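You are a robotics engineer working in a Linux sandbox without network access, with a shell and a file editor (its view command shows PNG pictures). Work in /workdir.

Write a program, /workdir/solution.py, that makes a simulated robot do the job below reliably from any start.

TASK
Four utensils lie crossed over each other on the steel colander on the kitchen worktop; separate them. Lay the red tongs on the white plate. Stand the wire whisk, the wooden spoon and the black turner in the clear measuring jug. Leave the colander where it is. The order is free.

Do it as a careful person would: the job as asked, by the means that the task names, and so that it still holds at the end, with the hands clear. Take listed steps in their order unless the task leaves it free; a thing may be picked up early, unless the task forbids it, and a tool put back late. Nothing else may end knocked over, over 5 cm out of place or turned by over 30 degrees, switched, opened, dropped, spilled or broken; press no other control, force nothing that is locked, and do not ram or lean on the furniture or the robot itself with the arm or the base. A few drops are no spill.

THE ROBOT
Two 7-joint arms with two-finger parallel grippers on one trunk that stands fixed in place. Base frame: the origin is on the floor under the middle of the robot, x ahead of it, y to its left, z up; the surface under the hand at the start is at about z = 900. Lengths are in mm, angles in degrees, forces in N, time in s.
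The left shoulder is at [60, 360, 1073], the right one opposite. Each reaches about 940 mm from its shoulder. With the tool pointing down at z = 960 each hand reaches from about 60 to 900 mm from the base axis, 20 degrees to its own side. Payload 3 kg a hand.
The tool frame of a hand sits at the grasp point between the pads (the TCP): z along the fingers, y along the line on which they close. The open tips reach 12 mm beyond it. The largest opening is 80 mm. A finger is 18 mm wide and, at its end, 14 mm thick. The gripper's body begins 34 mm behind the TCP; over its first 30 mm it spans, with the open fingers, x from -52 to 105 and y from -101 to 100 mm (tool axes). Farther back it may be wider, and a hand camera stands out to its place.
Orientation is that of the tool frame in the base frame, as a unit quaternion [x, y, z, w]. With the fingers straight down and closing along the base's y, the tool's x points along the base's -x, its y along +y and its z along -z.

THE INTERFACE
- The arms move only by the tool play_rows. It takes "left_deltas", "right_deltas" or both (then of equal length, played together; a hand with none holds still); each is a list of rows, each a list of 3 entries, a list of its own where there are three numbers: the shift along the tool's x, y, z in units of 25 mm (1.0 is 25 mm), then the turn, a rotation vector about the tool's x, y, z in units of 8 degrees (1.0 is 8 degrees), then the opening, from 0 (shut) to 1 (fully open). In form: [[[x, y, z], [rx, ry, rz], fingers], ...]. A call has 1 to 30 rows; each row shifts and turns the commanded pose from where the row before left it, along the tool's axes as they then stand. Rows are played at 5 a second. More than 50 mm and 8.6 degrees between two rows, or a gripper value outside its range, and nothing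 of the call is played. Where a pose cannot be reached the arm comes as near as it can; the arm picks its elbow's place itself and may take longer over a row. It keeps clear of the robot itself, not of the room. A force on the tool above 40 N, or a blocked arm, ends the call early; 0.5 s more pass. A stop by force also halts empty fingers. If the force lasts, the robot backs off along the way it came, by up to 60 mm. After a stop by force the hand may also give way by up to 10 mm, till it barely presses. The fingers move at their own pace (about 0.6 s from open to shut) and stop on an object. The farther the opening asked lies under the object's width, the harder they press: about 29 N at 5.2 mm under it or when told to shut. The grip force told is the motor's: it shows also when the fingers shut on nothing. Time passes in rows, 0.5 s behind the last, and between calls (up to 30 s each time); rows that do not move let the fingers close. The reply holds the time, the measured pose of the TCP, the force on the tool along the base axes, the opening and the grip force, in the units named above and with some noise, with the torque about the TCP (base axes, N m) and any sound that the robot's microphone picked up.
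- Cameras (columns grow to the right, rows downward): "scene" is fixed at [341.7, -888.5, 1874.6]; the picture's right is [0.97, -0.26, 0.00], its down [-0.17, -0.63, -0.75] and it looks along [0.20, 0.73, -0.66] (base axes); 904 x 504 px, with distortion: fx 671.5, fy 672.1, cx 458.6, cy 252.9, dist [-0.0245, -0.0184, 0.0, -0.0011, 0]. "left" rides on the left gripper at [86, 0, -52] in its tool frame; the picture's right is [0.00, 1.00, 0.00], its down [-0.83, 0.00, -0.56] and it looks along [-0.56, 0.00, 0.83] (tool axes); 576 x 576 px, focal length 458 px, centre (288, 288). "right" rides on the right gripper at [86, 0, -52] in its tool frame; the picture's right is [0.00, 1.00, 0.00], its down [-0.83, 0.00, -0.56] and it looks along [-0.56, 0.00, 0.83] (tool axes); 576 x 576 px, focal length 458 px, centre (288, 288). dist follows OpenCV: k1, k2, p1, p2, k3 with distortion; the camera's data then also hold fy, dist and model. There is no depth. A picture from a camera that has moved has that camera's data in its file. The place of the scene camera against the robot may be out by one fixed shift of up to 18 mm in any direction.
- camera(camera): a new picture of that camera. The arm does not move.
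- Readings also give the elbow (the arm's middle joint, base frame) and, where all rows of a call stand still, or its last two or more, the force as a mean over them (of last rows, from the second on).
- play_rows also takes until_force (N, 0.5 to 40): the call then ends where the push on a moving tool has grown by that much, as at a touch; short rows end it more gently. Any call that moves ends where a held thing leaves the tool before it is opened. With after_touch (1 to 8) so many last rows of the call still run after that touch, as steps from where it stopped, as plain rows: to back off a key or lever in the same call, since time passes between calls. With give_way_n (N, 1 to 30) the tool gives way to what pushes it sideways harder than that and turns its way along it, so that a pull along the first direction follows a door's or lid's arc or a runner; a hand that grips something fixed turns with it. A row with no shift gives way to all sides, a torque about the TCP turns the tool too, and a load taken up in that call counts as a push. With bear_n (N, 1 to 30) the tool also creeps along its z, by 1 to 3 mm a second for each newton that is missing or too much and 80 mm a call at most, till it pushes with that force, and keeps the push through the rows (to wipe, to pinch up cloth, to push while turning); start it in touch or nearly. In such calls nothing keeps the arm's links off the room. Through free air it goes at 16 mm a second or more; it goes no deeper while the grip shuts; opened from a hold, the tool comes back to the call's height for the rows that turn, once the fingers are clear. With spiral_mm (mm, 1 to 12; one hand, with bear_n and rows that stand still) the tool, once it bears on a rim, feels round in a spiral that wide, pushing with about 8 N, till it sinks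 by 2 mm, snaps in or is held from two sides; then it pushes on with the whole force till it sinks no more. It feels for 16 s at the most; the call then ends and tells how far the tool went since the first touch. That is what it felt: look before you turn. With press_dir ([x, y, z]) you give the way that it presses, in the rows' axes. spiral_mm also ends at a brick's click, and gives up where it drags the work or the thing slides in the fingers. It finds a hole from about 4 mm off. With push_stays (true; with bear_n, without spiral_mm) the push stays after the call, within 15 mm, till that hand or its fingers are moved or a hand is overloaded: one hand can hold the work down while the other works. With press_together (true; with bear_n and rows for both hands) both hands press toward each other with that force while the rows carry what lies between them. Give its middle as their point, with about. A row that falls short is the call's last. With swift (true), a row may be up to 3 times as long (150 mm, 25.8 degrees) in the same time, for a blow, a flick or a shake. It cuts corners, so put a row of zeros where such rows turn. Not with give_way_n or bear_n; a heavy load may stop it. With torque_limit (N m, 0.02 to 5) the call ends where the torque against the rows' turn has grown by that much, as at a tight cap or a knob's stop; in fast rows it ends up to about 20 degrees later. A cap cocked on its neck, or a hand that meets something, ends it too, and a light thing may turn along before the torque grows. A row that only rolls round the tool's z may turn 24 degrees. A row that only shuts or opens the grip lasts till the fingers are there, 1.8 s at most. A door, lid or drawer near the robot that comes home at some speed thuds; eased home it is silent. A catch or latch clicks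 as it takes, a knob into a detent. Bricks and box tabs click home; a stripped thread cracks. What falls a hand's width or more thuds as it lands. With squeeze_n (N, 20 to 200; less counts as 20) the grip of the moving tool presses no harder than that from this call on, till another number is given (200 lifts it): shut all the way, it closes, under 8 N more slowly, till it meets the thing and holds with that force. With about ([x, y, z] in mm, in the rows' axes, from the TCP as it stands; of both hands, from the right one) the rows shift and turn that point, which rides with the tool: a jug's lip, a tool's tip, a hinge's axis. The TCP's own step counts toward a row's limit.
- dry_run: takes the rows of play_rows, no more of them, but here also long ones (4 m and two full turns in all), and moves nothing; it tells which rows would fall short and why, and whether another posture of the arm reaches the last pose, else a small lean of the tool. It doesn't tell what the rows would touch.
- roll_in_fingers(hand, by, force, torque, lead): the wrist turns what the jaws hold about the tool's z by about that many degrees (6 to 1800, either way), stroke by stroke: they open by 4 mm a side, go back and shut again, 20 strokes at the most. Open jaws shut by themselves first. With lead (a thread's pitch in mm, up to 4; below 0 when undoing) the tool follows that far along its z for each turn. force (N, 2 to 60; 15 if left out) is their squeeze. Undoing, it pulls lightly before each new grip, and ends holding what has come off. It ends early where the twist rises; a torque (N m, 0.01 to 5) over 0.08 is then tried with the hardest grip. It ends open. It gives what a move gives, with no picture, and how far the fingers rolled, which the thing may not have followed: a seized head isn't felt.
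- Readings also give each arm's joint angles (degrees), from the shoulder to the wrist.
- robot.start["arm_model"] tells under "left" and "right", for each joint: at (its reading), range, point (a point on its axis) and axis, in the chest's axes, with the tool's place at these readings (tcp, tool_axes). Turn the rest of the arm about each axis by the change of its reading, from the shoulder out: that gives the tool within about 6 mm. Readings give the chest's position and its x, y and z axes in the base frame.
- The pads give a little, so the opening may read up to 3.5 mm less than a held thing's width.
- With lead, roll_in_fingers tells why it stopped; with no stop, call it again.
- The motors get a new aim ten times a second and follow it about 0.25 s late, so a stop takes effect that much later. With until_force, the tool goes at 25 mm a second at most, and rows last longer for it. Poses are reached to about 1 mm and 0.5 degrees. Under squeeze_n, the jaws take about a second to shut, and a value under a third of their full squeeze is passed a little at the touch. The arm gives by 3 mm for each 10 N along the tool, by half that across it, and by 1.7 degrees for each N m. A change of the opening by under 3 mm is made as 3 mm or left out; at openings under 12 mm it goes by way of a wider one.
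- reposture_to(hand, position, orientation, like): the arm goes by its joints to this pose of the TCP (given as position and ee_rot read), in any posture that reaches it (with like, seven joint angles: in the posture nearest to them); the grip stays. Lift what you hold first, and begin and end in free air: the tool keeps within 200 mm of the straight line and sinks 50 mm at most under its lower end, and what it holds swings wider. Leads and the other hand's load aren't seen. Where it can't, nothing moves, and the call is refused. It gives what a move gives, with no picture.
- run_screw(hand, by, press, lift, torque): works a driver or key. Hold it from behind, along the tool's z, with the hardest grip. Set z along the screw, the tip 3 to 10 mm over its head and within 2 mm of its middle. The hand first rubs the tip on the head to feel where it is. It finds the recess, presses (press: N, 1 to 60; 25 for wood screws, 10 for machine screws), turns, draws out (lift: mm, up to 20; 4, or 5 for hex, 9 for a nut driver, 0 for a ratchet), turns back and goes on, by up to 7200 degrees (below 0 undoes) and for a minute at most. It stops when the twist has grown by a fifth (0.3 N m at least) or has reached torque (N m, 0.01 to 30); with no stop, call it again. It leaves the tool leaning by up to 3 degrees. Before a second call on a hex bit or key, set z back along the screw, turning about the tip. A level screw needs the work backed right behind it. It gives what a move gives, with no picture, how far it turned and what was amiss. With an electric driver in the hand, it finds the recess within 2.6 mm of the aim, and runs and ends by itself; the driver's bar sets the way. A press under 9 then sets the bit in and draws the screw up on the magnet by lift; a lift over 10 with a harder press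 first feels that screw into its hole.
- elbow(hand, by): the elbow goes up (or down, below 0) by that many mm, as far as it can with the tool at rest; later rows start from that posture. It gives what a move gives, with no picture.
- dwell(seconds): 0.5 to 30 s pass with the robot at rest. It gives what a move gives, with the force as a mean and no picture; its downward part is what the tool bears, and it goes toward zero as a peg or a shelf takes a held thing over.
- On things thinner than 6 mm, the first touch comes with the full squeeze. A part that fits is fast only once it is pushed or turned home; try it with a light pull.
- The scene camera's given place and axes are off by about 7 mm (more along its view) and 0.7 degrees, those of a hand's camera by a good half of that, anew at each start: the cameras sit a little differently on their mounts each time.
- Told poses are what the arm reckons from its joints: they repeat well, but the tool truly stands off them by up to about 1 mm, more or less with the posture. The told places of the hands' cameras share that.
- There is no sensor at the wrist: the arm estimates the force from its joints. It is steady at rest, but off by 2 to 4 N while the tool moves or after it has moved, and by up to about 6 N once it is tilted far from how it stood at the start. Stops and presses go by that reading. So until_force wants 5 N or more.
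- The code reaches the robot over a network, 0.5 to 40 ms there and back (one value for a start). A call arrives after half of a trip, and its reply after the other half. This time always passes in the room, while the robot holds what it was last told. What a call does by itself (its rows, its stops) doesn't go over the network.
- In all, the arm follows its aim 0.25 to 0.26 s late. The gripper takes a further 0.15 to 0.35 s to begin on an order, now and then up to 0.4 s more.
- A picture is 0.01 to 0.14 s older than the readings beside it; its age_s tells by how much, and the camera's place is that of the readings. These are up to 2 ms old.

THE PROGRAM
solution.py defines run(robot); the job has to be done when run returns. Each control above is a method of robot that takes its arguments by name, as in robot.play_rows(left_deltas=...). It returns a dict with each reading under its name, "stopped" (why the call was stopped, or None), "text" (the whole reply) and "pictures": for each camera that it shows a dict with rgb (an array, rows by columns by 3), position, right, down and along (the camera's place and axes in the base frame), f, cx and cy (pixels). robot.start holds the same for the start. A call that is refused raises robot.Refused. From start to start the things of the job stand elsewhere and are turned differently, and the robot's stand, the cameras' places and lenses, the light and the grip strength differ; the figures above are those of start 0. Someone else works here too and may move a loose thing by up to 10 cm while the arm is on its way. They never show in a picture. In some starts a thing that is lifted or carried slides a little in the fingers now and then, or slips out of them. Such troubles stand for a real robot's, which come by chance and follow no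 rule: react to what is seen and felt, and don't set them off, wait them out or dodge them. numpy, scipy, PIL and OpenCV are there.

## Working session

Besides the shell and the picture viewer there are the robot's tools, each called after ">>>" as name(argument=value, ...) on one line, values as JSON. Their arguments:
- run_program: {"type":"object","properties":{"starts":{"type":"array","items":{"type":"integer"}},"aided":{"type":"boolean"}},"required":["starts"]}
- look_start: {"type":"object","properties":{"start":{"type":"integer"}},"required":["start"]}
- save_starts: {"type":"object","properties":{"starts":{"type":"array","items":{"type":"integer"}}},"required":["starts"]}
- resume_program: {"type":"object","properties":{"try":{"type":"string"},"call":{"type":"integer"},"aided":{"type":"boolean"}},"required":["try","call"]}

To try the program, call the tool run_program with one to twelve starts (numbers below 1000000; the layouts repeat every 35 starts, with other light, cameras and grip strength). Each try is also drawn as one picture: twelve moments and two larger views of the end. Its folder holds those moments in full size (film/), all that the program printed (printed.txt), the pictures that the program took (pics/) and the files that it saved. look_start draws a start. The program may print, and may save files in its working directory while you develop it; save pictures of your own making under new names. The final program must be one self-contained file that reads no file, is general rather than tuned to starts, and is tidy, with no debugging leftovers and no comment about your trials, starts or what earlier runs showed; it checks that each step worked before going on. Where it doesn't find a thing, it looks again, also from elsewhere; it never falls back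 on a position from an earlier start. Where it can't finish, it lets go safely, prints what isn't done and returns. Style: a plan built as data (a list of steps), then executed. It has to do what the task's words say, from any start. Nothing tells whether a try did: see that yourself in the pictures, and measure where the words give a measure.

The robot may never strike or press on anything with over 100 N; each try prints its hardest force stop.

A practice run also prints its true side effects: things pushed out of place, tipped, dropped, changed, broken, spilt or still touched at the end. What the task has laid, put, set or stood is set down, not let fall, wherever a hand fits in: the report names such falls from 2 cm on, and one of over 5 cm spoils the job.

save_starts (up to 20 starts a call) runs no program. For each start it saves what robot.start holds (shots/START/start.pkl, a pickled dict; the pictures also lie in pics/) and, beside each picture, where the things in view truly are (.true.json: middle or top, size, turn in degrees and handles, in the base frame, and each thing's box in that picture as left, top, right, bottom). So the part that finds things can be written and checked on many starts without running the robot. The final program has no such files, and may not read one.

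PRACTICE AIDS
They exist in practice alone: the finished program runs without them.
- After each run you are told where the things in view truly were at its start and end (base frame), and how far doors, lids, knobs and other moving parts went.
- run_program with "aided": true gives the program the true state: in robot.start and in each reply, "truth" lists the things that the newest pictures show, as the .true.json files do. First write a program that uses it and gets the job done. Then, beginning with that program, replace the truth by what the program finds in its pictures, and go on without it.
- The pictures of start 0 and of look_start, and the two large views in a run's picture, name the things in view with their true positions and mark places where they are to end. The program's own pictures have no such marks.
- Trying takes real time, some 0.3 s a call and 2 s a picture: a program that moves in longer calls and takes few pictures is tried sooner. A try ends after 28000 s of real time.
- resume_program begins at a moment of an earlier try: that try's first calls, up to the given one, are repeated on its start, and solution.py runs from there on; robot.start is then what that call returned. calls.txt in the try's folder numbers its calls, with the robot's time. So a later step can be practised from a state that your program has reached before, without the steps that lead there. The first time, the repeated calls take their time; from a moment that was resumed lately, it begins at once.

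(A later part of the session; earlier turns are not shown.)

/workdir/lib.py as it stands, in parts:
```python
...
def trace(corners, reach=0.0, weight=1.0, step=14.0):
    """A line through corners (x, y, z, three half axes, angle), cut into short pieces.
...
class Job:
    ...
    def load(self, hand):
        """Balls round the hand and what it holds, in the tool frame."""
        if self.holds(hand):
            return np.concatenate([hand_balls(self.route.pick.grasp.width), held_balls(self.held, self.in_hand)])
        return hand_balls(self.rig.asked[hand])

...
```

```bash
cd /workdir && cat src/p7_eyes.py
```

```text
def no_bias(_):
    return 0.0


class Match:
    """Fits a shape to several views at once.  bias(poses) adds what is known beforehand to their evidence."""

    def __init__(self, shape, views, rng, blockers=np.zeros((0, 4)), kitchen=None):
        self.shape, self.rng = shape, rng
        self.views = [(view, view.cover(blockers, kitchen)) for view in views]

    def evidence(self, poses, tolerance):
        """The evidence of all views for each pose."""
        return in_batches(lambda some: sum(view.evidence(self.shape, some, tolerance, cover)[0].sum(1)
                                           for view, cover in self.views), poses, 1200)

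    def around(self, at, size, count):
        """Poses scattered round at."""
        steps = self.rng.normal(size=at.shape[:-2] + (count, 6)) * self.shape.freedom * size
        steps[..., 0, :] = 0
        return at[..., None, :, :] @ nudges(steps, self.shape.middle)

    def search(self, poses, tolerance, keep, bias=no_bias):
        """Let the best of the poses improve step by step, ever fewer of them, till one is left."""
        poses, finest = poses[np.argsort(-self.evidence(poses, tolerance))[:keep]], tolerance / 4
        while len(poses) > 1:
            tried = self.around(poses, tolerance / 2, int(np.clip(2400 / len(poses), 16, 60)))
            flat = tried.reshape(-1, 4, 4)
            scores = (self.evidence(flat, tolerance) + bias(flat)).reshape(len(poses), -1)
            best = np.argsort(-scores.max(1))[:int(0.55 * len(poses))]
            poses, tolerance = tried[best, scores.argmax(1)[best]], max(0.8 * tolerance, finest)
        return self.polish(poses[0], tolerance, bias)

    def polish(self, at, tolerance, bias):
        """The best pose close to at, turned any way round the shape's axis."""
        def rate(poses):
            return self.evidence(poses, tolerance) + bias(poses)

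        if self.shape.freedom[3:] @ self.shape.axis:
            spun = at @ nudges(np.outer(np.arange(0, 360, 4), np.append([0, 0, 0], self.shape.axis)))
            at = spun[rate(spun).argmax()]
        for tolerance in (tolerance, 0.4 * tolerance):
            step = climb(lambda steps: rate(at @ nudges(steps, self.shape.middle)),
                         self.shape.freedom * tolerance, self.rng)
            at = at @ nudges(step, self.shape.middle)
        return at

    def finding(self, at, bias=no_bias):
        score, shown = sum(view.evidence(self.shape, at[None], 1.0, cover)[:, 0] for view, cover in self.views)
        overall = score.sum() / (shown.sum() + 0.1)
        return Finding(at, score.sum() + np.sum(bias(at[None])), shown.sum(),
                       ((score + 0.1 * overall) / (shown + 0.1)).min())

    def find(self, poses, tolerance, keep, bias=no_bias):
        return self.finding(self.search(poses, tolerance, keep, bias), bias)


@dataclass
class Finding:
    at: np.ndarray
    score: float            # evidence and bias, to compare findings by
    shown: float            # how much of the outline the views show: 1 for all of it in one near view
    quality: float          # evidence for what is shown, on the outline's weaker side

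    @property
    def certainty(self):
        return min(self.quality, self.score / (self.shown + 0.5))


# ---------------------------------------------------------------------------------- where things may be

def nearness(old, stations, weight):
    """A bias for poses whose stations (distance along the axis, leeway) stay where they were."""
    points, leeway = np.outer([s[0] for s in stations], [1, 0, 0]), np.array([s[1] for s in stations])

    def bias(poses):
        square = ((apply(poses, points) - apply(old, points)) ** 2).sum(-1)
        spin = 1 - poses[:, :3, 1] @ old[:3, 1]
        return -weight * ((square / (square + leeway ** 2)).sum(-1) + np.minimum(8 * spin, 1.2))
    return bias


def pinched(tool, in_hand):
    """A bias for poses in which a held utensil has done no more than turn and slide between the pads."""
    def nearest(local):
        axis, origin = local[..., :3, 0], local[..., :3, 3]
        return origin - dot(origin, axis)[..., None] * axis

    def bias(poses):
        local = inverse(tool) @ poses
        off = (nearest(local) - nearest(in_hand) * [1, 0, 1]) / [8, 2.5, 8]
        return -0.02 * ((local[:, 1, 0] / 0.07) ** 2 + dot(off, off))
    return bias


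def support(name, obstacles):
    """A bias for poses in which both halves of the utensil rest on something."""
    balls = UTENSILS[name].balls
    halves = balls[balls[:, 0] < UTENSILS[name].balance], balls[balls[:, 0] >= UTENSILS[name].balance]

    def bias(poses):
        gaps = np.array([obstacles.gap_at(poses, half) for half in halves])
        middle = apply(inverse(obstacles.kitchen) @ poses, np.array([(UTENSILS[name].balance, 0, 0)]))[:, 0]
        on_brink = (middle[:, 0] < WORKTOP[0] + 18) & (middle[:, 2] < TOP + 30)
        afloat = sum(weight * gaps ** 2 / (gaps ** 2 + size ** 2) for weight, size in ((0.08, 3), (0.15, 18)))
        return -afloat.sum(0) - on_brink
    return bias


def spots_on_top(kitchen, count, rng):
    return apply(kitchen, rng.uniform((WORKTOP[0] + 25, -1100, 0), (-30, -30, 0), (count, 3)))


def spots_round(centre, radius, count, rng):
    return centre + radius * np.sqrt(rng.random((count, 1))) * heading(rng.uniform(0, 360, count))


def lying(name, middles, rng):
    """Poses of a utensil that lies about level, its middle at these points."""
    count, utensil = len(middles), UTENSILS[name]
    spin = rng.normal(0, 6, count) + 180 * (name == "turner") * (rng.random(count) < 0.2)
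    rotation = turn("ZYX", rng.uniform(0, 360, count), rng.normal(-utensil.slope, 1.5, count), spin)
    return pose(middles, rotation) @ pose((-utensil.length / 2, 0, 0))


def leaning(name, centre, wall, reach, count, rng, upended=0.35):
    """Poses of a utensil that leans on a vessel's rim, one end resting within reach of its centre."""
    foot = spots_round(centre, reach, count, rng)
    foot[:, 2] = np.interp(np.hypot(*(foot - centre).T[:2]), *wall.T, right=TOP) + 7
    axis = unit(centre + (wall[-1, 0] - 5) * heading(rng.uniform(0, 360, count)) + (wall[-1, 1] + 6) * UP - foot)
    head_down = rng.random((count, 1)) < upended
    foot, axis = foot + head_down * UTENSILS[name].length * axis, np.where(head_down, -axis, axis)
    return pose(foot, turn("ZYX", np.degrees(np.arctan2(axis[:, 1], axis[:, 0])), -np.degrees(np.arcsin(axis[:, 2])),
                           rng.uniform(0, 360, count)))


def propped(name, feet, rng):
    """Poses of a utensil with either end at these points, and the other held up by something."""
    count = len(feet)
    head_down = 180 * (rng.random(count) < 0.35)
    slanted = pose(feet, turn("ZY", rng.uniform(0, 360, count), -rng.uniform(10, 60, count)))
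    return slanted @ pose(np.outer(head_down > 0, (UTENSILS[name].length, 0, 0)),
                          turn("ZX", head_down, rng.uniform(0, 360, count)))


def guesses(name, layout, rng):
    """Groups of poses that a thing may have, the likeliest group first."""
    if name in VESSELS:
        yield pose(spots_on_top(layout.kitchen, 30000, rng), turn("z", rng.uniform(0, 360, 30000)))
        return
    centres = {vessel: layout.things[vessel][:3, 3] for vessel in VESSELS if vessel in layout.things}
    if "colander" in centres:
        heights = rng.uniform(1029, 1053, (40000, 1))
        yield lying(name, spots_round(centres["colander"], 135, len(heights), rng) + heights * UP, rng)
    if "jug" in centres:
        yield leaning(name, centres["jug"], JUG_WALL, JUG_FOOT - 6, 15000, rng)
    if "plate" in centres:
        yield np.concatenate([lying(name, spots_round(centres["plate"], 110, 20000, rng) + (PLATE_RIM + 10) * UP, rng),
                              leaning(name, centres["plate"], PLATE_WALL, 300, 15000, rng)])
    yield lying(name, spots_on_top(layout.kitchen, 120000, rng) + (TOP + 8 + 2.5 * UTENSILS[name].slope) * UP, rng)
    if "colander" in centres:
        yield np.concatenate([leaning(name, centres["colander"], COLANDER_WALL, reach, 40000, rng)
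                              for reach in (110, 340)])
        yield propped(name, spots_round(centres["colander"], 380, 150000, rng) + (TOP + 8) * UP, rng)


def displaced(name, at, count, rng):
    """Poses of a thing that has been pushed a little way."""
    middle = apply(at, SHAPES[name].middle[None])[0] * [1, 1, 0]
    return pose(spots_round(middle, 115, count, rng), turn("z", rng.normal(0, 20, count))) @ shifted(at, -middle)


def apart(name, one, other):
    """How far a thing's ends are in one pose from where they are in another."""
    ends = (0, UTENSILS[name].length if name in UTENSILS else 0)
    return np.linalg.norm(on_axis(one, *ends) - on_axis(other, *ends), axis=1).max()


def tidied(name, at):
    """A utensil's pose with z as far up as its symmetry allows, and at rest on the worktop if it all but is."""
    if name not in UTENSILS:
        return at
    if name == "whisk":
        at = at @ pose(rotation=turn("x", np.degrees(np.arctan2(-at[2, 1], at[2, 2]))))
    elif name != "turner" and at[2, 2] < 0:
        at = at @ pose(rotation=turn("x", 180))
    balance = np.array([UTENSILS[name].balance, 0, 0])
    roll, pitch = grid(np.arange(-12, 13, 3) * (name != "whisk"), np.arange(-3, 3.1, 0.25))
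    rocked = at @ nudges(np.column_stack([np.zeros((len(roll), 3)), roll, pitch, 0 * roll]), balance)
    rested = resting(name, rocked, TOP)
    lowest = rested[apply(rested, balance[None])[:, 0, 2].argmin()]
    return lowest if apart(name, at, lowest) < 9 else at


# ---------------------------------------------------------------------------------- the eyes

LOOKING_ORDER = ("colander", "plate", "jug", "spoon", "turner", "tongs", "whisk")     # what bears others comes first
GOOD_QUALITY = {"kitchen": 0.15, "colander": 0.15, "plate": 0.35, "jug": 0.16,
                "spoon": 0.18, "turner": 0.13, "tongs": 0.16, "whisk": 0.26}
COLANDER_SHELL = np.array([(*r * heading(way)[:2], z, 13)
                           for r, z in ((60, 925), (80, 945), (93, 968), (101, 990), (104, 1010))
                           for way in np.arange(0.0, 360, 11)])


def outweighs(name, new, old):
    """Whether the views speak so clearly for a new finding that a thing is taken to have left its old place."""
    return new.score - old.score > GOOD_QUALITY[name] * (1 + new.shown - old.shown)


def either_way(name, match, found, bias):
    """The finding, or a better one with the utensil end for end."""
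    if name not in UTENSILS:
        return found
    turned = found.at @ pose((UTENSILS[name].length, 0, 0), turn("z", 180))
    slid = turned @ pose(np.outer(np.arange(-60, 61, 20), (1, 0, 0)))
    other = match.find(match.around(slid, 10, 400).reshape(-1, 4, 4), 6, 30, bias)
    return other if other.score > 1.05 * found.score else found


class Eyes:
    """Keeps the layout up to date with what the cameras show."""

    def __init__(self, rig, layout):
        self.rig, self.layout = rig, layout
        self.rng = np.random.default_rng(0)
        self.views = []
        self.seen = set()           # the things that the latest views bear out
        self.missed = set()         # those that they would show, but do not
        self.carried = {}           # the pose of a utensil that is in a hand
        for hand in HANDS:
            self.calibrate(hand, View(hand, rig.robot.start["pictures"][hand], rig.camera(hand)))

    def calibrate(self, hand, view):
        """Find where a hand's camera really sits from how it shows the open fingers."""
        match = Match(PADS, [view], self.rng)
        pads = match.find(match.around(self.rig.tool(hand), 6, 20000), 0.8, 60)
        if pads.quality > 0.2:
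            self.rig.mounts[hand] = inverse(pads.at) @ view.camera

    def add_views(self, cameras=CAMERAS):
        robot = np.concatenate([self.rig.body(hand, opening=self.rig.width(hand), spare=0) for hand in HANDS])
        self.views += [View(name, self.rig.robot.camera(camera=name)["pictures"][name], self.rig.camera(name), robot)
                       for name in cameras]

    def renew_views(self):
        self.views, self.carried = [], {}
        self.seen.clear()
        self.missed.clear()
        self.add_views()

    def match(self, name, views=None, shape=None):
        """A match for the thing that takes no account of what other things hide."""
        blockers = [np.zeros((0, 4))]
        for other, at in {**self.layout.things, **self.carried}.items():
            if other != name and other in UTENSILS:
                blockers.append(placed(UTENSILS[other].balls, at))
            elif other != name and other == "colander":
                blockers.append(placed(COLANDER_SHELL, at))
        return Match(shape or SHAPES[name], views or self.views, self.rng, np.concatenate(blockers),
                     None if name == "kitchen" else self.layout.kitchen)

    def bias(self, name):
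        if name not in UTENSILS:
            return no_bias
        return support(name, surroundings(self.layout, LOOKING_ORDER[LOOKING_ORDER.index(name):]))

    def find_kitchen(self):
        """Find the worktop before the robot, and with it how the scene camera really stands; gives whether it did."""
        count, near = 60000, self.match("kitchen", [view for view in self.views if view.name in HANDS])
        stands = pose(self.rng.uniform((-1450, -900, 0), (-750, 300, 0), (count, 3)),
                      turn("z", self.rng.uniform(-70, 70, count)))
        rough = self.match("kitchen").search(inverse(stands), 24, 300)
        found = near.find(near.around(rough, 14, 4000), 8, 60)
        if found.score > GOOD_QUALITY["kitchen"]:
            self.layout.kitchen = found.at
            for tolerance in (16, 8, 4):
                self.align("scene", tolerance)
        return self.layout.kitchen is not None

    def align(self, camera, tolerance):
        """Correct a camera's mount till its views show the known things where they are."""
        views = [view for view in self.views if view.name == camera]
        known = [(self.match(name, [view]), view.camera, at)
                 for name, at in {"kitchen": self.layout.kitchen, **self.layout.things}.items() for view in views]
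        if camera in HANDS:
            fixed, spread = PADS.middle, np.array([0, 0, 0, 0.1, 0.1, 0.1])
        else:
            fixed = apply(self.layout.kitchen, SHAPES["kitchen"].middle[None])[0]
            spread = np.array([1, 1, 1.5, 0.06, 0.06, 0.06])
        pivot = apply(inverse(self.rig.mounts[camera]), fixed[None])[0]

        def rate(steps):
            back = inverse(nudges(steps * spread * tolerance, pivot))
            return (sum(match.evidence(eye @ back @ inverse(eye) @ at, tolerance) for match, eye, at in known)
                    - 0.005 * dot(steps, steps))

        change = nudges(climb(rate, np.ones(6), self.rng, 8, 100) * spread * tolerance, pivot)
        self.rig.mounts[camera] = self.rig.mounts[camera] @ change
        for view in views:
            view.camera = view.camera @ change

    def adjust(self):
        """Make cameras and things agree, by turns."""
        for tolerance in (5, 3.5, 2.5, 2):
            for camera in CAMERAS:
                self.align(camera, tolerance)
            self.layout.kitchen = self.match("kitchen").polish(self.layout.kitchen, tolerance, no_bias)
            for name, at in self.layout.things.items():
                self.layout.things[name] = tidied(name, self.match(name).polish(at, tolerance, self.bias(name)))

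    def update(self, names=LOOKING_ORDER):
        """Go over these things anew: forget what is plainly gone, and seek what is unknown or shows only faintly."""
        for name in sorted(names, key=LOOKING_ORDER.index):
            found = self.follow(name) if name in self.layout.things else None
            if found and name in self.missed:
                del self.layout.things[name]
            if name not in self.layout.things:
                self.seek(name, None)
            elif found.shown > 0.6:
                self.seek(name, found)

    def follow(self, name):
        """Find a thing about where it was."""
        old, good = self.layout.things[name], GOOD_QUALITY[name]
        match, bias = self.match(name), self.bias(name)
        stay = nearness(old, [(0, 5), (UTENSILS[name].length if name in UTENSILS else 0, 5)], 0.04)
        found = near = match.find(match.around(old, 4, 600), 4, 8, lambda poses: stay(poses) + bias(poses))
        if near.quality < 1.6 * good and near.shown > 0.15:
            poses = [displaced(name, old, 6000, self.rng), match.around(old, 25, 6000)]
            if name in UTENSILS and old[2, 0] > 0.5 and "jug" in self.layout.things:
                poses.append(leaning(name, self.layout.things["jug"][:3, 3], JUG_WALL, JUG_FOOT - 6, 8000, self.rng, 0))
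            wide = match.find(np.concatenate(poses), 7, 60, bias)
            if outweighs(name, wide, near) and wide.certainty > good and wide.shown > 0.45:
                found = wide
        self.seen.discard(name)
        self.missed.discard(name)
        if found.quality > 0.7 * good:
            self.seen.add(name)
            before, after = match.evidence(np.array([old, found.at]), 4)
            refines = found.shown > 0.7 and apart(name, old, found.at) < 6
            if refines or before < min(0.3 + 0.6 * found.shown, 0.75) * after:
                self.layout.things[name] = tidied(name, found.at)
        elif found.quality < good / 2 and found.shown > 0.6:
            self.missed.add(name)
        return found

    def seek(self, name, known):
        """Find a thing wherever it may be, unless a known finding is beyond doubt; then see which way round it is."""
        match, bias, good, best = self.match(name), self.bias(name), GOOD_QUALITY[name], known
        for group in guesses(name, self.layout, self.rng):
            if best and best.certainty > 1.3 * good:
                break
            best = max(filter(None, (best, match.find(group, 8, 200, bias))), key=lambda found: found.score)
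        best = either_way(name, match, best, bias)
        if best.certainty > good and (not known or outweighs(name, best, known)):
            self.layout.things[name] = tidied(name, best.at)
            self.seen.add(name)
            self.missed.discard(name)

    def follow_all(self):
        for name in LOOKING_ORDER:
            if name in self.layout.things:
                self.follow(name)

    def find_in_hand(self, hand, name, old):
        """The pose of a held utensil in the tool frame, and whether the views leave no doubt of it."""
        views = [view for view in self.views if (view.name, name) != (hand, "whisk")]    # close up, wires are a maze
        match, tool = self.match(name, views, HELD_SHAPES[name]), self.rig.tool(hand)
        stay = nearness(tool @ old, [(inverse(old)[0, 3], 4), (0, 15), (UTENSILS[name].length, 15)], 0.04)
        pinch = pinched(tool, old)
        steps = self.rng.normal(size=(12000, 6)) * (12, 1, 5, 3, 35, 3) * self.rng.random((12000, 1)) ** 0.6
        found = match.find(tool @ nudges(steps) @ old, 5, 100, lambda poses: stay(poses) + pinch(poses))
        new = realigned(old, inverse(tool) @ found.at) if found.quality > 0.85 * GOOD_QUALITY[name] else old
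        self.carried = {name: tool @ new}
        return new, found.quality > 1.25 * GOOD_QUALITY[name] and found.shown > 0.5 and apart(name, old, new) < 15
```

```bash
cd /workdir && cat dev/ev.py dev/jumps.py && python3 dev/ev.py 420 025_start64:72:whisk 025_start64:76:whisk 025_start64:80:whisk && ls -t v | head -3
```

```text
# ev.py run:event:name ... -> the event's last views with estimate (green) and truth (magenta)
import sys;sys.path.insert(0,'/workdir/dev')
from cal import *
from cam import loadpic
def trace_of(d): return pickle.load(open(f'/workdir/runs/{d}/trace.pkl','rb'))
def views_of(d,e):
    F=files(d);return [View(c,loadpic(F[3+i]),cam,rob) for c,i,cam,rob in e['views']]
if __name__=='__main__':
    ims=[];S=int(sys.argv[1])
    for a in sys.argv[2:]:
        d,i,n=a.split(':');e=trace_of(d)['events'][int(i)];sh=HELD_SHAPES[n] if e['held']==n else SHAPES[n];tr=e['truth'].get(n,e['est'].get(n))
        for v in views_of(d,e)[-3:]:
            k=S/170 if v.name=='scene' else S/576
            im=draw(v,sh,tr,None,k,(255,0,255),False)
            if n in e['est']: draw(v,sh,e['est'][n],im,k,(0,255,0),False)
            if v.name=='scene':
                z=v.project(apply(inverse(v.camera)@tr,sh.middle[None]))[0][0]*k;im=np.pad(im,((S//2,S),(S//2,S),(0,0)));im=im[int(z.imag):int(z.imag)+S,int(z.real):int(z.real)+S].copy()
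            cv2.putText(im,f'{d[9:]}:{i} {v.name}',(3,14),0,.5,(0,0,255));ims.append(im[:S,:S])
    cv2.imwrite('/workdir/v/ov.png',mont(ims,3 if len(ims)<=6 and S>320 else 6))
# jumps.py RUNPREFIX... : follow() events in which the wide search gave a different pose
import sys,glob,pickle;sys.path.insert(0,'/workdir')
from lib import *
def e(n,at,tr):
    if n in VESSELS: return np.linalg.norm((at-tr)[:2,3])
    L=UTENSILS[n].length;o={'tongs':6,'whisk':4}.get(n,0)
    return np.linalg.norm(on_axis(at,0,L)-on_axis(tr,o,L+o),axis=1).max()
rows=[]
for p in sys.argv[1:]:
  for f in sorted(glob.glob(f'/workdir/runs/{p}*/trace.pkl')):
    for i,E in enumerate(pickle.load(open(f,'rb'))['events']):
        if E['method'] not in('follow_all','update'): continue
        for n,F in E['found'].items():
            if n not in E['before'] or n not in E['truth'] or n==E['held']: continue
            if n not in E['est']: rows.append((n,E['method'][:3],f.split('/')[3][:3]+':'+f.split('/')[3][9:],i,'DROPPED old err %.0f'%e(n,E['before'][n],E['truth'][n]),F));continue
            m=apart(n,E['before'][n],E['est'][n])
            eo,en=e(n,E['before'][n],E['truth'][n]),e(n,E['est'][n],E['truth'][n])
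            if m>20 and (n in VESSELS or en>30): rows.append((n,E['method'][:3],f.split('/')[3][:3]+':'+f.split('/')[3][9:],i,f"m{m:.0f} {eo:.0f}->{en:.0f} {'BAD' if en>eo else ''}",F))
for r in sorted(rows,key=lambda r:r[:2]): print(*r[:5],'>'.join(f'{q*100:.0f}/{s:.1f}' for _,_,s,q in r[5][:5]))
ov.png
a.png
b.png
```

View /workdir/v/ov.png

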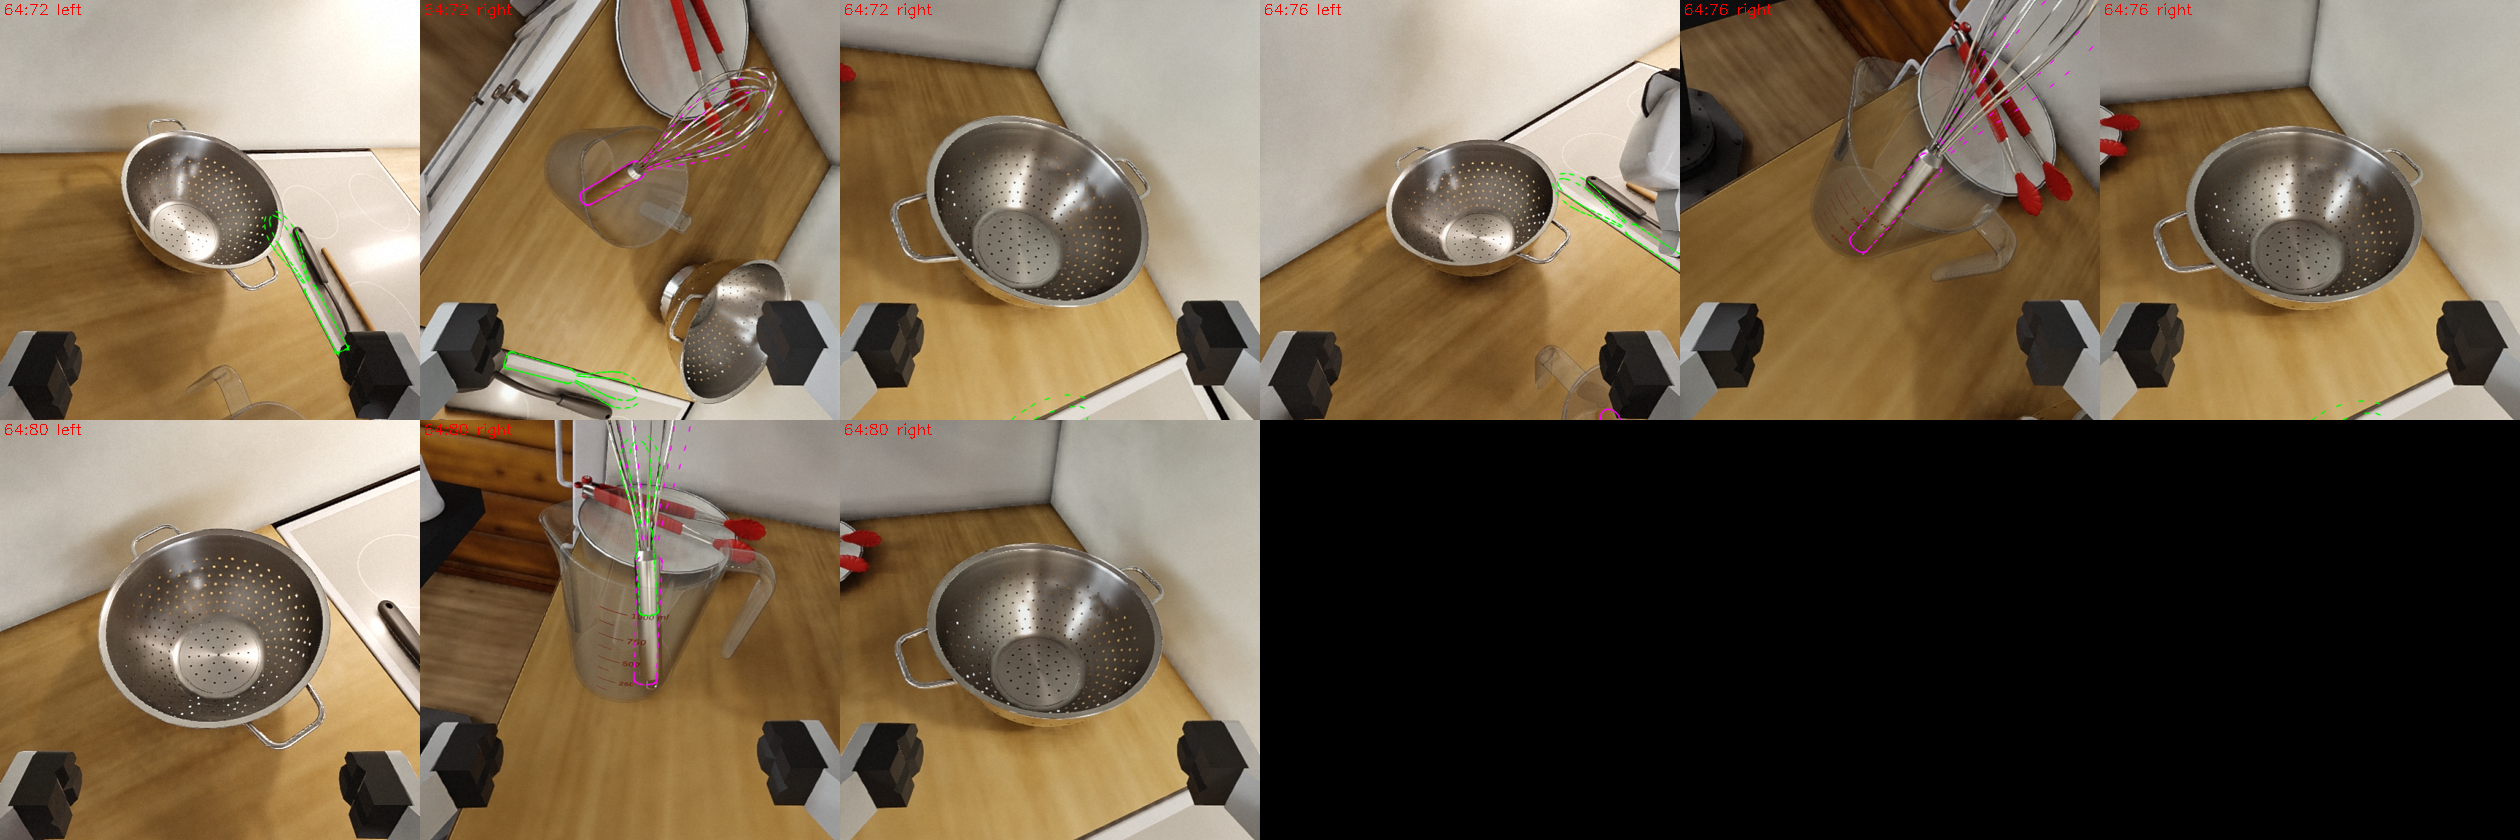

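```bash
cd /workdir && python3 dev/jumps.py 025 022 021 020 019 | cut -c1-170; python3 - <<'E'
import pickle
T=pickle.load(open('/workdir/runs/025_start64/trace.pkl','rb'))['events']
for i in (72,76,80,84): print(i,[(round(s,2),round(sh,1),round(q,2)) for _,s,sh,q in T[i]['found']['whisk']],[v[:2] for v in T[i]['views']])
E
```

```text
jug fol 022:57 5 m127 1->127 BAD 22/0.2>22/0.6
jug fol 022:57 7 m23 127->115  15/1.3>11/1.4
jug fol 022:57 9 m60 115->150 BAD 13/1.3>21/1.3
jug fol 020:68 3 m52 54->3  4/1.0>38/1.0
jug upd 022:1002 53 m20 3->18 BAD 41/0.2>15/1.7
jug upd 022:57 34 m196 197->2  8/0.6>12/1.3>40/1.8
jug upd 022:92 55 m276 1->276 BAD 41/0.3>19/1.6
jug upd 022:92 64 m33 359->334  18/4.0>15/3.9>16/4.0
spoon fol 025:64 86 m69 115->120 BAD 32/0.6
spoon fol 025:64 87 m58 120->115  60/0.4
spoon fol 025:64 88 m27 115->91  68/0.7
spoon fol 025:64 90 m29 91->95 BAD 47/0.9
spoon fol 025:92 42 m29 44->33  33/1.7
spoon upd 022:92 49 m133 8->129 BAD 24/1.0>21/1.9>11/4.9>33/0.8>13/4.4
spoon upd 022:92 56 m519 3->521 BAD 1/0.2>8/2.7>7/4.5>-34/1.9>11/3.9
spoon upd 022:92 67 m339 661->566  44/2.2>45/2.6
whisk fol 025:57 37 m39 24->57 BAD 36/1.3>30/1.5
whisk fol 025:57 55 m36 56->69 BAD 30/1.4>29/1.5
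whisk fol 025:92 31 m129 142->53  8/1.7>35/1.4
whisk fol 022:1003 47 m33 19->33 BAD 23/0.8>27/1.0
whisk fol 022:1003 52 m22 33->30  31/1.2>27/1.6
whisk fol 022:92 58 m33 83->70  21/1.5>27/1.9
whisk upd 025:64 72 m590 26->584 BAD 24/1.9>26/1.8>12/4.3>26/1.8>13/1.3
whisk upd 025:64 80 m721 587->270  26/2.2>22/2.7>22/2.5>45/1.3>46/1.5
whisk upd 025:64 84 DROPPED old err 359 -6/2.8>20/2.5>24/2.5>16/2.4>3/2.9
whisk upd 022:92 53 m33 26->40 BAD 34/3.4>28/3.6>10/3.8>28/3.6>16/2.6
whisk upd 022:92 61 DROPPED old err 136 12/1.3>28/2.1>12/3.3>9/2.5>7/3.1
72 [(np.float64(0.46), np.float32(1.9), np.float32(0.24)), (np.float64(0.52), np.float32(1.8), np.float32(0.26)), (np.float64(0.74), np.float32(4.3), np.float32(0.12)), (np.float64(0.52), np.float32(1.8), np.float32(0.26)), (np.float64(0.3), np.float32(1.3), np.float32(0.13)), (np.float64(1.59), np.float32(4.6), np.float32(0.28)), (np.float64(1.21), np.float32(5.0), np.float32(0.26)), (np.float64(1.5), np.float32(4.4), np.float32(0.29)), (np.float64(1.5), np.float32(4.4), np.float32(0.29))] [('left', 148), ('right', 149), ('scene', 150), ('left', 151), ('left', 152), ('right', 153), ('right', 154)]
76 [(np.float64(0.74), np.float32(2.4), np.float32(0.29)), (np.float64(0.81), np.float32(2.4), np.float32(0.29)), (np.float64(0.58), np.float32(2.8), np.float32(0.24)), (np.float64(0.55), np.float32(1.1), np.float32(0.49)), (np.float64(0.51), np.float32(1.2), np.float32(0.39)), (np.float64(0.81), np.float32(2.4), np.float32(0.29)), (np.float64(0.53), np.float32(2.2), np.float32(0.18)), (np.float64(0.81), np.float32(2.4), np.float32(0.29)), (np.float64(0.73), np.float32(2.4), np.float32(0.27))] [('left', 158), ('right', 159), ('scene', 160), ('left', 161), ('right', 162), ('right', 163)]
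80 [(np.float64(0.54), np.float32(2.2), np.float32(0.26)), (np.float64(0.67), np.float32(2.7), np.float32(0.22)), (np.float64(0.57), np.float32(2.5), np.float32(0.22)), (np.float64(0.59), np.float32(1.3), np.float32(0.45)), (np.float64(0.7), np.float32(1.5), np.float32(0.46)), (np.float64(0.28), np.float32(1.5), np.float32(0.2))] [('left', 167), ('right', 168), ('scene', 169), ('left', 170), ('right', 171), ('right', 172)]
84 [(np.float64(-0.1), np.float32(2.8), np.float32(-0.06)), (np.float64(0.53), np.float32(2.5), np.float32(0.2)), (np.float64(0.62), np.float32(2.5), np.float32(0.24)), (np.float64(0.47), np.float32(2.4), np.float32(0.16)), (np.float64(0.58), np.float32(2.9), np.float32(0.03)), (np.float64(0.52), np.float32(2.1), np.float32(0.19)), (np.float64(0.54), np.float32(2.0), np.float32(0.26)), (np.float64(0.56), np.float32(2.0), np.float32(0.27)), (np.float64(0.47), np.float32(2.5), np.float32(0.07))] [('left', 176), ('right', 177), ('scene', 178), ('left', 179), ('right', 180), ('right', 181)]
```

```bash
cd /workdir && cat src/p6_views.py; cat dev/falsepos.py dev/replay.py | head -90
```

```text
# ---------------------------------------------------------------------------------- outlines

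def trace(corners, reach=0.0, weight=1.0, step=14.0):
    """A line through corners (x, y, z, three half axes, angle), cut into short pieces.

    A corner is that point of its ellipsoid which, to the eye, stands out farthest at that angle from the shape's axis.
    Colours are compared reach mm to either side of the line.  The thing lies on the line's right.
    """
    corners = np.array([(*corner, 0, 0, 0, 0)[:7] for corner in corners], float)
    change = np.diff(corners, axis=0)
    counts = np.maximum(np.linalg.norm(change[:, :3], axis=1) / step, np.abs(change[:, 6]) / 24)
    rows = np.concatenate([np.linspace(a, b, max(round(count), 1), endpoint=False)
                           for a, b, count in zip(corners, corners[1:], counts)] + [corners[-1:]])
    return np.column_stack([rows, np.full(len(rows), reach), weight * (np.arange(len(rows)) < len(rows) - 1)])


def both_sides(corners, *options, **more):
    """A line, and its mirror image about the shape's axis."""
    line = trace(corners, *options, **more)
    back = line[::-1] * [1, -1, 1, 1, 1, 1, -1, 1, 1]
    back[:, 8] = line[:, 8]
    return np.concatenate([line, back])


def arc(radius, height, count, *options, start=180, end=0):
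    return both_sides(radius * heading(np.linspace(start, end, count + 1)) + height * UP, *options, step=np.inf)


@dataclass
class Tint:
    """A colour in hues, how much it varies, and how small a step toward it counts in full."""
    colour: tuple
    spread: tuple
    step: float = 1.0
    strict: float = 0.5     # what it costs if the thing is not of this colour


class Shape:
    """How a thing looks.  freedom: the shifts and turns, in its own frame, that move its outline by about 1 mm."""

    def __init__(self, tint, freedom, *lines, axis=(1, 0, 0)):
        rows = np.concatenate(lines).astype(np.float32)
        self.tint, self.freedom, self.axis = tint, np.array(freedom, float), np.array(axis, np.float32)
        self.centres, self.radii, self.angles = rows[:, :3], rows[:, 3:6], np.radians(rows[:, 6:7])
        self.reach, self.weights = rows[:-1, 7], rows[:-1, 8] / rows[:, 8].sum()
        side = np.where(self.radii.any(1), rows[:, 6], rows[:, 1] - rows[:, 1].mean())
        self.sides = np.column_stack([side[:-1] + side[1:] > 0, side[:-1] + side[1:] <= 0]).astype(np.float32)
        self.middle = (self.centres.min(0) + self.centres.max(0)) / 2

    def seen_from(self, eyes):
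        """The corners as each eye sees them, and how squarely it does."""
        sight = unit(self.centres - eyes[:, None])
        lengthwise = sight @ self.axis
        way = (np.cos(self.angles) * (self.axis - lengthwise[..., None] * sight)
               + np.sin(self.angles) * (sight @ np.cross(self.axis, np.eye(3, dtype=np.float32))))
        square = np.where(self.radii.any(1), np.minimum(4 * (1 - lengthwise ** 2), 1), 1)
        return self.centres + self.radii * unit(self.radii * way), square


def tongs_shape(spread):
    def arm(x, side, *rest):
        return (x, side * (4.0 + spread * (x - 18) / 255), 0, *rest)

    lines = [both_sides([(13, 0, 0, 8, 8, 3, 180), (13, 0, 0, 8, 8, 3, 120)], 1.5)]
    for s in (-1, 1):
        for sense in (1, -1):
            lines += [trace([arm(x, s, *radii, sense * angle) for x, *radii, angle in corners][::sense], reach, step=21)
                      for reach, corners in (
                          (2, [(44, 0, 2.5, 9.5, 90), (190, 0, 2, 9.5, 90)]),
                          (0, [(191, 0, 1.5, 7, 90), (232, 0, 1.5, 6, 90)]),
                          (2.5, [(259, 28, 4, 15, angle) for angle in (130, 105, 90, 75, 50, 0)]))]
    return Shape(Tint((-1.35, 1.2, 0.72), (0.6, 0.3, 0.35)), (1.4, 1, 1, 1.5, 0.5, 0.5), *lines)


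def whisk_shape(tinted):
    """The handle mirrors what is round it, so its colour is worth heeding only to tell it from other things."""
    def balloon(share, weight):
        return both_sides([(x, 0, 0, long * share ** 0.3, share * r, share * r, angle) for x, long, r, angle in (
            (130, 0, 5.5, 90), (152, 0, 10, 90), (180, 0, 18, 90), (204, 0, 24, 90), (230, 53, 27, 93),
            (230, 53, 27, 78), (230, 53, 27, 60), (230, 53, 27, 36))], 0, weight)

    return Shape(
        Tint((-0.35, 0.04, 0.06), (0.9, 0.25, 0.22), strict=0.3), (1.4, 1, 1, 0, 0.5, 0.5),
        both_sides([(11, 0, 0, 1, 10, 10, 180), (11, 0, 0, 1, 10, 10, 90), (117, 0, 0, 0, 10, 10, 90)],
                   3 * tinted, step=10),
        both_sides([(117, 0, 0, 5, 10, 10, 90), (117, 0, 0, 5, 10, 10, 45)], 2 * tinted),
        balloon(1, 1), balloon(0.55, 0.4))


BLACK = Tint((-1.7, 0.08, 0.1), (0.5, 0.22, 0.25))
PAD_LINES = ([(2.5, 40, 12.3), (6, 40, 12.2), (8.5, 49.5, 10.5), (8.5, 49.6, -4.8)],
             [(8.5, 49.6, -4.8), (8.5, 40.2, -4.8)],
             [(-7.9, 40, 5.9), (-7.7, 40, 9.1), (-5.6, 40, 11.6), (-1.6, 40, 12.2)],
             [(8.5, 48.3, -5), (-8.4, 48.2, -5), (-8.4, 40.1, -4.8), (-8.1, 40, 1.5)])
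PADS = Shape(BLACK, (1, 1, 1, 0, 0, 0),
             *[both_sides(line, reach, step=2.2) for line, reach in zip(PAD_LINES, (0.8, 0, 0.8, 0.8))])
SHAPES = {
    "kitchen": Shape(Tint((-0.65, 0.21, 0.6), (0.7, 0.25, 0.25)), (1, 1, 0, 0, 0, 0.2), trace(
        [(9, 3, TOP), (9, WORKTOP[1], TOP), (*WORKTOP, TOP), (WORKTOP[0], 3, TOP), (9, 3, TOP)], 14, step=35)),
    "plate": Shape(Tint((-0.3, 0.03, 0.06), (0.5, 0.25, 0.22)), (1, 1, 0, 0, 0, 0), arc(114, PLATE_RIM - 3, 24, 9)),
    "colander": Shape(
        Tint((-0.9, 0.08, 0.12), (1.2, 0.25, 0.25), strict=0.2), (1, 1, 0, 0, 0, 0.7),
        arc(119.5, 1024, 24, 5), arc(113, 1024, 20, 0, 0.7),
        *[both_sides([(s * x, y, 1022) for x, y in ((120, 30), (136, 29), (144, 24), (146, 14), (146, 0))], step=8)
          for s in (-1, 1)], axis=UP),
    "jug": Shape(
        Tint((-0.4, 0.0, 0.0), (2.0, 0.3, 0.3), step=0.3, strict=0), (1, 1, 0, 0, 0, 1.2),
        arc(59, JUG_RIM, 15, 4, start=140), both_sides([(-72, 0, 1044), (-69, 8, 1044), (-46, 37, 1045)], 4, step=10),
        arc(48, TOP + 3, 12, 4), both_sides([(0, 0, 908, 50, 50, 0, 90), (0, 0, 1030, 58, 58, 0, 90)], 4),
        both_sides([(62, 10, 1039), (82, 10, 1037), (94, 10, 1022), (96, 9, 930)], 0, 0.7), axis=UP),
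    "tongs": tongs_shape(27),
    "whisk": whisk_shape(tinted=True),
    "spoon": Shape(
        Tint((-0.8, 0.42, 0.6), (0.7, 0.2, 0.3), step=0.5), (1.4, 1, 1, 3, 0.5, 0.5),
        both_sides([(5, 0, 0, 5, 6.3, 6.3, 180), (5, 0, 0, 5, 6.3, 6.3, 90), (214, 0, 0, 0, 6.3, 6.3, 90)], 3),
        both_sides([(258, 0, 1.5, 41, 24, 5, angle) for angle in (145, 125, 110, 97, 84, 70, 52, 28, 0)], 3)),
    "turner": Shape(
        BLACK, (1.4, 1, 1, 2, 0.5, 0.5),
        both_sides([(10, 0, 0, 12, 12, 6, 180), (10, 0, 0, 12, 12, 6, 90),
                    (55, 0, 1, 0, 11.5, 7, 90), (119, 0, 2, 0, 9, 6, 90)], 3),
        both_sides([(123, 0, 3.5, 0, 4.7, 2.5, 90), (160, 0, 5, 0, 4.7, 2.5, 90), (192, 0, 3, 0, 4.7, 2.5, 90),
                    (220, 0, -3, 0, 4.7, 2.5, 90)], 2),
        both_sides([(224, 7, -7), (228, 20, -7), (248, 32, -6), (270, 36, -5),
                    (316, 37, -2), (325, 28, -2), (325, 0, -2)], 3)),
}
HELD_SHAPES = {**SHAPES, "tongs": tongs_shape(1), "whisk": whisk_shape(tinted=False)}


# ---------------------------------------------------------------------------------- pictures

def blurred(image, sigma):
    return cv2.GaussianBlur(image, (0, 0), sigma)


def sample(image, spots):
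    """The image's values at spots (n, m), given as column + 1j * row; 0 outside."""
    spots = np.ascontiguousarray(spots, np.complex64)
    return cv2.remap(image, spots.view(np.float32).reshape(*spots.shape, 2), None, cv2.INTER_LINEAR)


def hues(rgb):
    """Lightness, redness and yellowness, on scales that a camera's gains only shift."""
    mix = np.array([(0.3, 0.45, 0.25), (1, -1, 0), (0.5, 0.5, -1)], np.float32)
    return np.log((rgb.astype(np.float32) + 20) / 275) @ mix.T


def thin_edges(colours):
    """Edges one pixel wide, as vectors: their strength, up to 1, at twice their angle."""
    smooth = blurred(colours, 0.8)
    run = cv2.Sobel(smooth, -1, 0, 1, scale=1 / 8) - 1j * cv2.Sobel(smooth, -1, 1, 0, scale=1 / 8)
    double = (run * run).sum(-1)
    power = np.abs(double) + 1e-9
    rows, columns = np.indices(power.shape)
    across = 1j * np.sqrt(double / power)
    crest = np.all([power >= sample(power, columns + 1j * rows + side * across) for side in (-1, 1)], 0)
    edges = 1.4 * crest * double / (power + blurred(power, 3) + 0.008 ** 2 + 6 * np.median(power))
    return np.dstack([edges.real, edges.imag]).astype(np.float32)


class View:
    """A picture without its distortion, its camera's pose, and balls round the robot as it then stood."""

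    def __init__(self, name, picture, camera, robot=np.zeros((0, 4))):
        self.name, self.camera, self.robot, self.focal = name, camera, robot, picture["f"]
        self.centre = complex(picture["cx"] - 0.5, picture["cy"] - 0.5)
        rgb = np.asarray(picture["rgb"])
        if picture.get("dist") is not None:
            lens, plain = (np.array([(self.focal, 0, self.centre.real), (0, fy, self.centre.imag), (0, 0, 1)])
                           for fy in (picture.get("fy", self.focal), self.focal))
            source = cv2.initUndistortRectifyMap(lens, np.array(picture["dist"]), None, plain,
                                                 rgb.shape[1::-1], cv2.CV_32FC1)
            rgb = cv2.remap(rgb, *source, cv2.INTER_CUBIC, borderMode=cv2.BORDER_REPLICATE)
        self.rgb, self.colours, self.edges = rgb, blurred(hues(rgb), 0.7), thin_edges(hues(rgb))
        self.glare = cv2.erode(cv2.inRange(rgb, (251, 201, 0), (255, 255, 255)), np.ones((9, 9), np.uint8)) > 0
        self.maps = {}

    def edges_at(self, spots, sigma):
        """The edges within about sigma pixels of the spots."""
        if sigma not in self.maps:
            wide = blurred(self.edges, sigma) * np.float32(sigma * 2.5)
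            size = np.linalg.norm(wide, axis=-1, keepdims=True) + 1e-6
            self.maps[sigma] = (1000 * wide * np.tanh(size) / size).astype(np.int16)
        return sample(self.maps[sigma], spots) / np.float32(1000)

    def distance_at(self, spots, tint, sigma):
        """How far the colour at the spots is from the tint."""
        if (tint.colour, sigma) not in self.maps:
            off = (self.colours - np.float32(tint.colour)) / np.float32(tint.spread)
            distance = blurred(np.minimum(np.sqrt(dot(off, off)), 4), sigma / 2)
            self.maps[tint.colour, sigma] = cv2.convertScaleAbs(distance * 60)
        return sample(self.maps[tint.colour, sigma], spots) / np.float32(60)

    def project(self, seen):
        """The spots and depths of points given in the camera's frame."""
        depth = np.maximum(seen[..., 2], 1)
        return self.centre + (seen[..., 0] + 1j * seen[..., 1]) * (self.focal / depth), depth

    def cover(self, balls, kitchen):
        """For each pixel, the depth at which the furniture, the robot and these balls begin to hide things."""
        balls = np.concatenate([self.robot, balls])
        spots, depths = self.project(apply(inverse(self.camera), balls[:, :3]))
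        image = np.full(self.rgb.shape[:2], 9999, np.float32)
        for i in np.argsort(-depths):
            if depths[i] > balls[i, 3] and abs(spots[i]) < 9999:
                cv2.circle(image, (round(spots[i].real), round(spots[i].imag)),
                           round(self.focal * balls[i, 3] / depths[i]), float(depths[i]), -1)
        if kitchen is not None:
            rows, columns = np.mgrid[4:image.shape[0]:8, 4:image.shape[1]:8]
            offsets = (columns + 1j * rows - self.centre) / self.focal
            sights = np.dstack([offsets.real, offsets.imag, np.ones(offsets.shape)])
            depths = free_sight(kitchen, self.camera[:3, 3], sights @ self.camera[:3, :3].T).astype(np.float32)
            image = np.minimum(image, cv2.resize(depths, image.shape[::-1], interpolation=cv2.INTER_LINEAR))
        image[self.glare] = 0
        return image

    def pieces(self, shape, poses):
        """The pieces of the shape's outline at each pose: their spots, directions, depths and weights."""
        local = (inverse(self.camera) @ poses).astype(np.float32)
        corners, square = shape.seen_from(-(local[:, None, :3, 3] @ local[:, :3, :3])[:, 0])
        spots, depth = self.project(corners @ np.swapaxes(local[:, :3, :3], 1, 2) + local[:, None, :3, 3])
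        run = np.diff(spots, axis=1)
        return spots[:, :-1] + run / 2, run / (np.abs(run) + 1e-6), depth[:, 1:], square[:, 1:] * shape.weights

    def evidence(self, shape, poses, tolerance, cover):
        """For each pose and each side of the outline: how well the picture bears it out, and how much of it it shows.

        Both come to 1 at most for the two sides together; what is far away counts less.
        """
        spots, run, depth, weight = self.pieces(shape, poses)
        weight *= ((sample(cover, spots) > depth) & (depth > 40)) * np.minimum(500 / depth, 1)
        sigma = 1.7 * 2 ** (min(round(np.log2(1 + (tolerance * self.focal / np.median(depth[::7]) / 1.7) ** 2)), 6) / 2)
        edge, double = self.edges_at(spots, sigma), run * run
        edge = edge[..., 0] * double.real + edge[..., 1] * double.imag
        inward = 1j * run * np.maximum(shape.reach * self.focal / depth, np.float32(0.7 * sigma))
        inside, outside = (self.distance_at(spots + side * inward, shape.tint, sigma) for side in (1, -1))
        colour = np.tanh((outside - inside) / shape.tint.step) / 2 - shape.tint.strict * np.clip(inside - 1.3, 0, 1)
        return np.array([weight * np.where(shape.reach > 0, edge / 2 + colour, edge), weight]) @ shape.sides


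def nudges(steps, pivot=np.zeros(3)):
    """Poses from steps (..., 6): a shift, and a rotation vector in degrees about the pivot."""
    flat = Rotation.from_rotvec(steps[..., 3:].reshape(-1, 3), degrees=True).as_matrix()
    rotation = flat.reshape(*steps.shape[:-1], 3, 3)
    return pose(steps[..., :3] + pivot - rotation @ pivot, rotation)


def climb(rate, spread, rng, rounds=12, count=150):
    """The step for which rate(steps) is highest, sought by drawing steps ever closer round the best."""
    middle, scatter = np.zeros(len(spread)), np.diag(spread)
    for _ in range(rounds):
        steps = middle + rng.normal(size=(count, len(scatter))) @ scatter
        best = steps[np.argsort(-rate(steps))[:count // 7]]
        middle, scatter = best.mean(0), (best - middle) / len(best) ** 0.5
    return middle
# best false candidates when the true thing is masked
import sys;sys.path.insert(0,'/workdir/dev')
from cal import *
def one(d):
    R=records(d);L=pickle.load(open(f'/tmp/rp_{d}.pkl','rb'));rng=np.random.default_rng(hash(d)%1000);out=[]
    from replay import Fake
    rob=Fake(d);rig=Rig(rob);lay=Layout(L[2]['kitchen']);eyes=Eyes(rig,lay);rig.mounts=L[2]['mounts']
    for i in [rng.choice([i for i,r in enumerate(R) if not r['held'] and i>2])]:
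        r=R[i];rob.at(i);rig.now=r['now'];eyes.renew_views();lay.things=dict(r['truth'])
        for n in LOOKING_ORDER:
            at=lay.things[n];b=UTENSILS[n].balls+[0,0,0,9] if n in UTENSILS else np.array([(*rr*heading(w)[:2],z,25) for w in np.arange(0,360,10.) for rr,z in {'plate':[(112,922)],'jug':[(50,905),(52,940),(55,980),(58,1015),(60,1045)],'colander':[(117,1024)]}[n]])
            m=eyes.match(n)
            for k,(v,c) in enumerate(m.views): c[v.cover(placed(b,at))<v.cover(np.zeros((0,4)))]=0
            F=[m.find(g,8,200,eyes.bias(n)) for g in guesses(n,lay,eyes.rng)];out.append((d,i,n,F))
    return out
if __name__=='__main__':
    cv2.setNumThreads(1)
    from multiprocessing import Pool
    with Pool(2) as p: A=sum(p.map(one,RUNS,1),[])
    pickle.dump(A,open('/tmp/fp.pkl','wb'))
    for n in LOOKING_ORDER:
        F=sorted([(f.quality,f.score,f.shown,g,d[9:],i) for d,i,m,Fs in A if m==n for g,f in enumerate(Fs) if f.score>0.05])[::-1]
        print(n,' '.join(f'q{q*100:.0f}s{s*100:.0f}/{sh:.1f}g{g}@{d}.{i}' for q,s,sh,g,d,i in F[:9]))
import sys,time;sys.path.insert(0,'/workdir/dev')
from data import *
import lib
from lib import *
from truth import true_kitchen
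np.set_printoptions(precision=1,suppress=True,linewidth=200)
REF=pickle.load(open('/workdir/dev/refmounts.pkl','rb'))
class Fake:
    def __init__(s,d): s.start=start(d);s.d=d
    def at(s,i): s.P=pictures(s.d,i)
    def camera(s,camera): return {'pictures':{camera:s.P[camera]}}
FOUND={}
_find=Match.find
def find(self,*a,**k):
    f=_find(self,*a,**k);n=next((n for n,s in SHAPES.items() if s is self.shape),'tongs' if self.shape is SHUT_TONGS else 'pads');FOUND.setdefault(n,[]).append(f);return f
Match.find=find
def err(n,at,tr):
    if n in VESSELS:
        dy=(np.degrees(np.arctan2(*(inverse(tr)@at)[[1,0],0]))+90)%(360 if n=='jug' else 180)-90
        return np.linalg.norm((at-tr)[:3,3]),0 if n=='plate' else dy
    L=UTENSILS[n].length;o={'tongs':6,'whisk':4}.get(n,0)
    return tuple(np.linalg.norm(on_axis(at,0,L)-on_axis(tr,o,L+o),axis=1))
def tilt(d,rig): return ' '.join(str(np.degrees(Rotation.from_matrix((inverse(REF[d][h])@rig.mounts[h])[:3,:3]).as_rotvec())) for h in HANDS) if d in REF else ''
def replay(d,upto=99):
    R=records(d);rob=Fake(d);rig=Rig(rob);lay=Layout();t0=time.process_time();eyes=Eyes(rig,lay);rob.at(0);eyes.renew_views();eyes.find_kitchen();log=[]
    def kit():
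        k=inverse(true_kitchen(R[0]['s'],pose,turn))@lay.kitchen;return f"kitchen {k[:2,3]} {np.degrees(k[1,0]):.1f} tilt {tilt(d,rig)}"
    out=[f"{d} {kit()} q{FOUND['kitchen'][-1].quality:.2f}"];heldname=None
    for i,r in enumerate(R[:upto]):
        rob.at(i);was=rig.now;rig.now=r['now'];t0=time.process_time();FOUND.clear()
        if r['held']: heldname=r['held'][1];lay.things.pop(heldname,None)
        elif heldname:
            if heldname in r['before']: lay.things[heldname]=r['before'][heldname]
            heldname=None
        before=dict(lay.things)
        if i==0: eyes.update(VESSELS)
        elif i==1: eyes.add_views(HANDS)
        elif i==2:
            eyes.add_views([h for h in HANDS if np.abs(np.subtract(was[h+'_position'],rig.now[h+'_position'])).max()>3]);eyes.update();eyes.adjust();out[0]+=' -> '+kit()
        else:
            eyes.renew_views()
            if r['held']: eyes.find_in_hand(*r['held'])
            eyes.follow_all()
        est={**lay.things,**eyes.carried}
        row=[];E={}
        for n in LOOKING_ORDER:
            tr=r['truth'].get(n);e=E[n]=err(n,est[n],tr) if n in est and tr is not None else None
            row.append(f"{n[:2].upper() if n==heldname else n[:2]} "+(f'{e[0]:.0f},{e[1]:.0f}' if e else 'NONE')+' q'+'>'.join(f'{x.quality*100:.0f}/{x.shown:.1f}' for x in FOUND.get(n,[])))
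        log.append(dict(est=est,before=before,found=dict(FOUND),mounts=dict(rig.mounts),kitchen=lay.kitchen,t=time.process_time()-t0,err=E,held=heldname,step=r['step'],seen=set(eyes.seen),missed=set(eyes.missed)))
        out.append(f"{i:2d} {r['step'][:3]} t{time.process_time()-t0:2.0f} "+' | '.join(row))
    pickle.dump(log,open(f'/tmp/rp_{d}.pkl','wb'));open(f'/tmp/rp_{d}.txt','w').write('\n'.join(out)+'\n');return out
if __name__=='__main__':
    cv2.setNumThreads(1)
    from multiprocessing import Pool
    ds=[d for d in RUNS if len(sys.argv)<3 or d.split('start')[1] in sys.argv[2:]]
    with Pool(2) as p: p.starmap(replay,[(d,int(sys.argv[1])) for d in ds],1)
```

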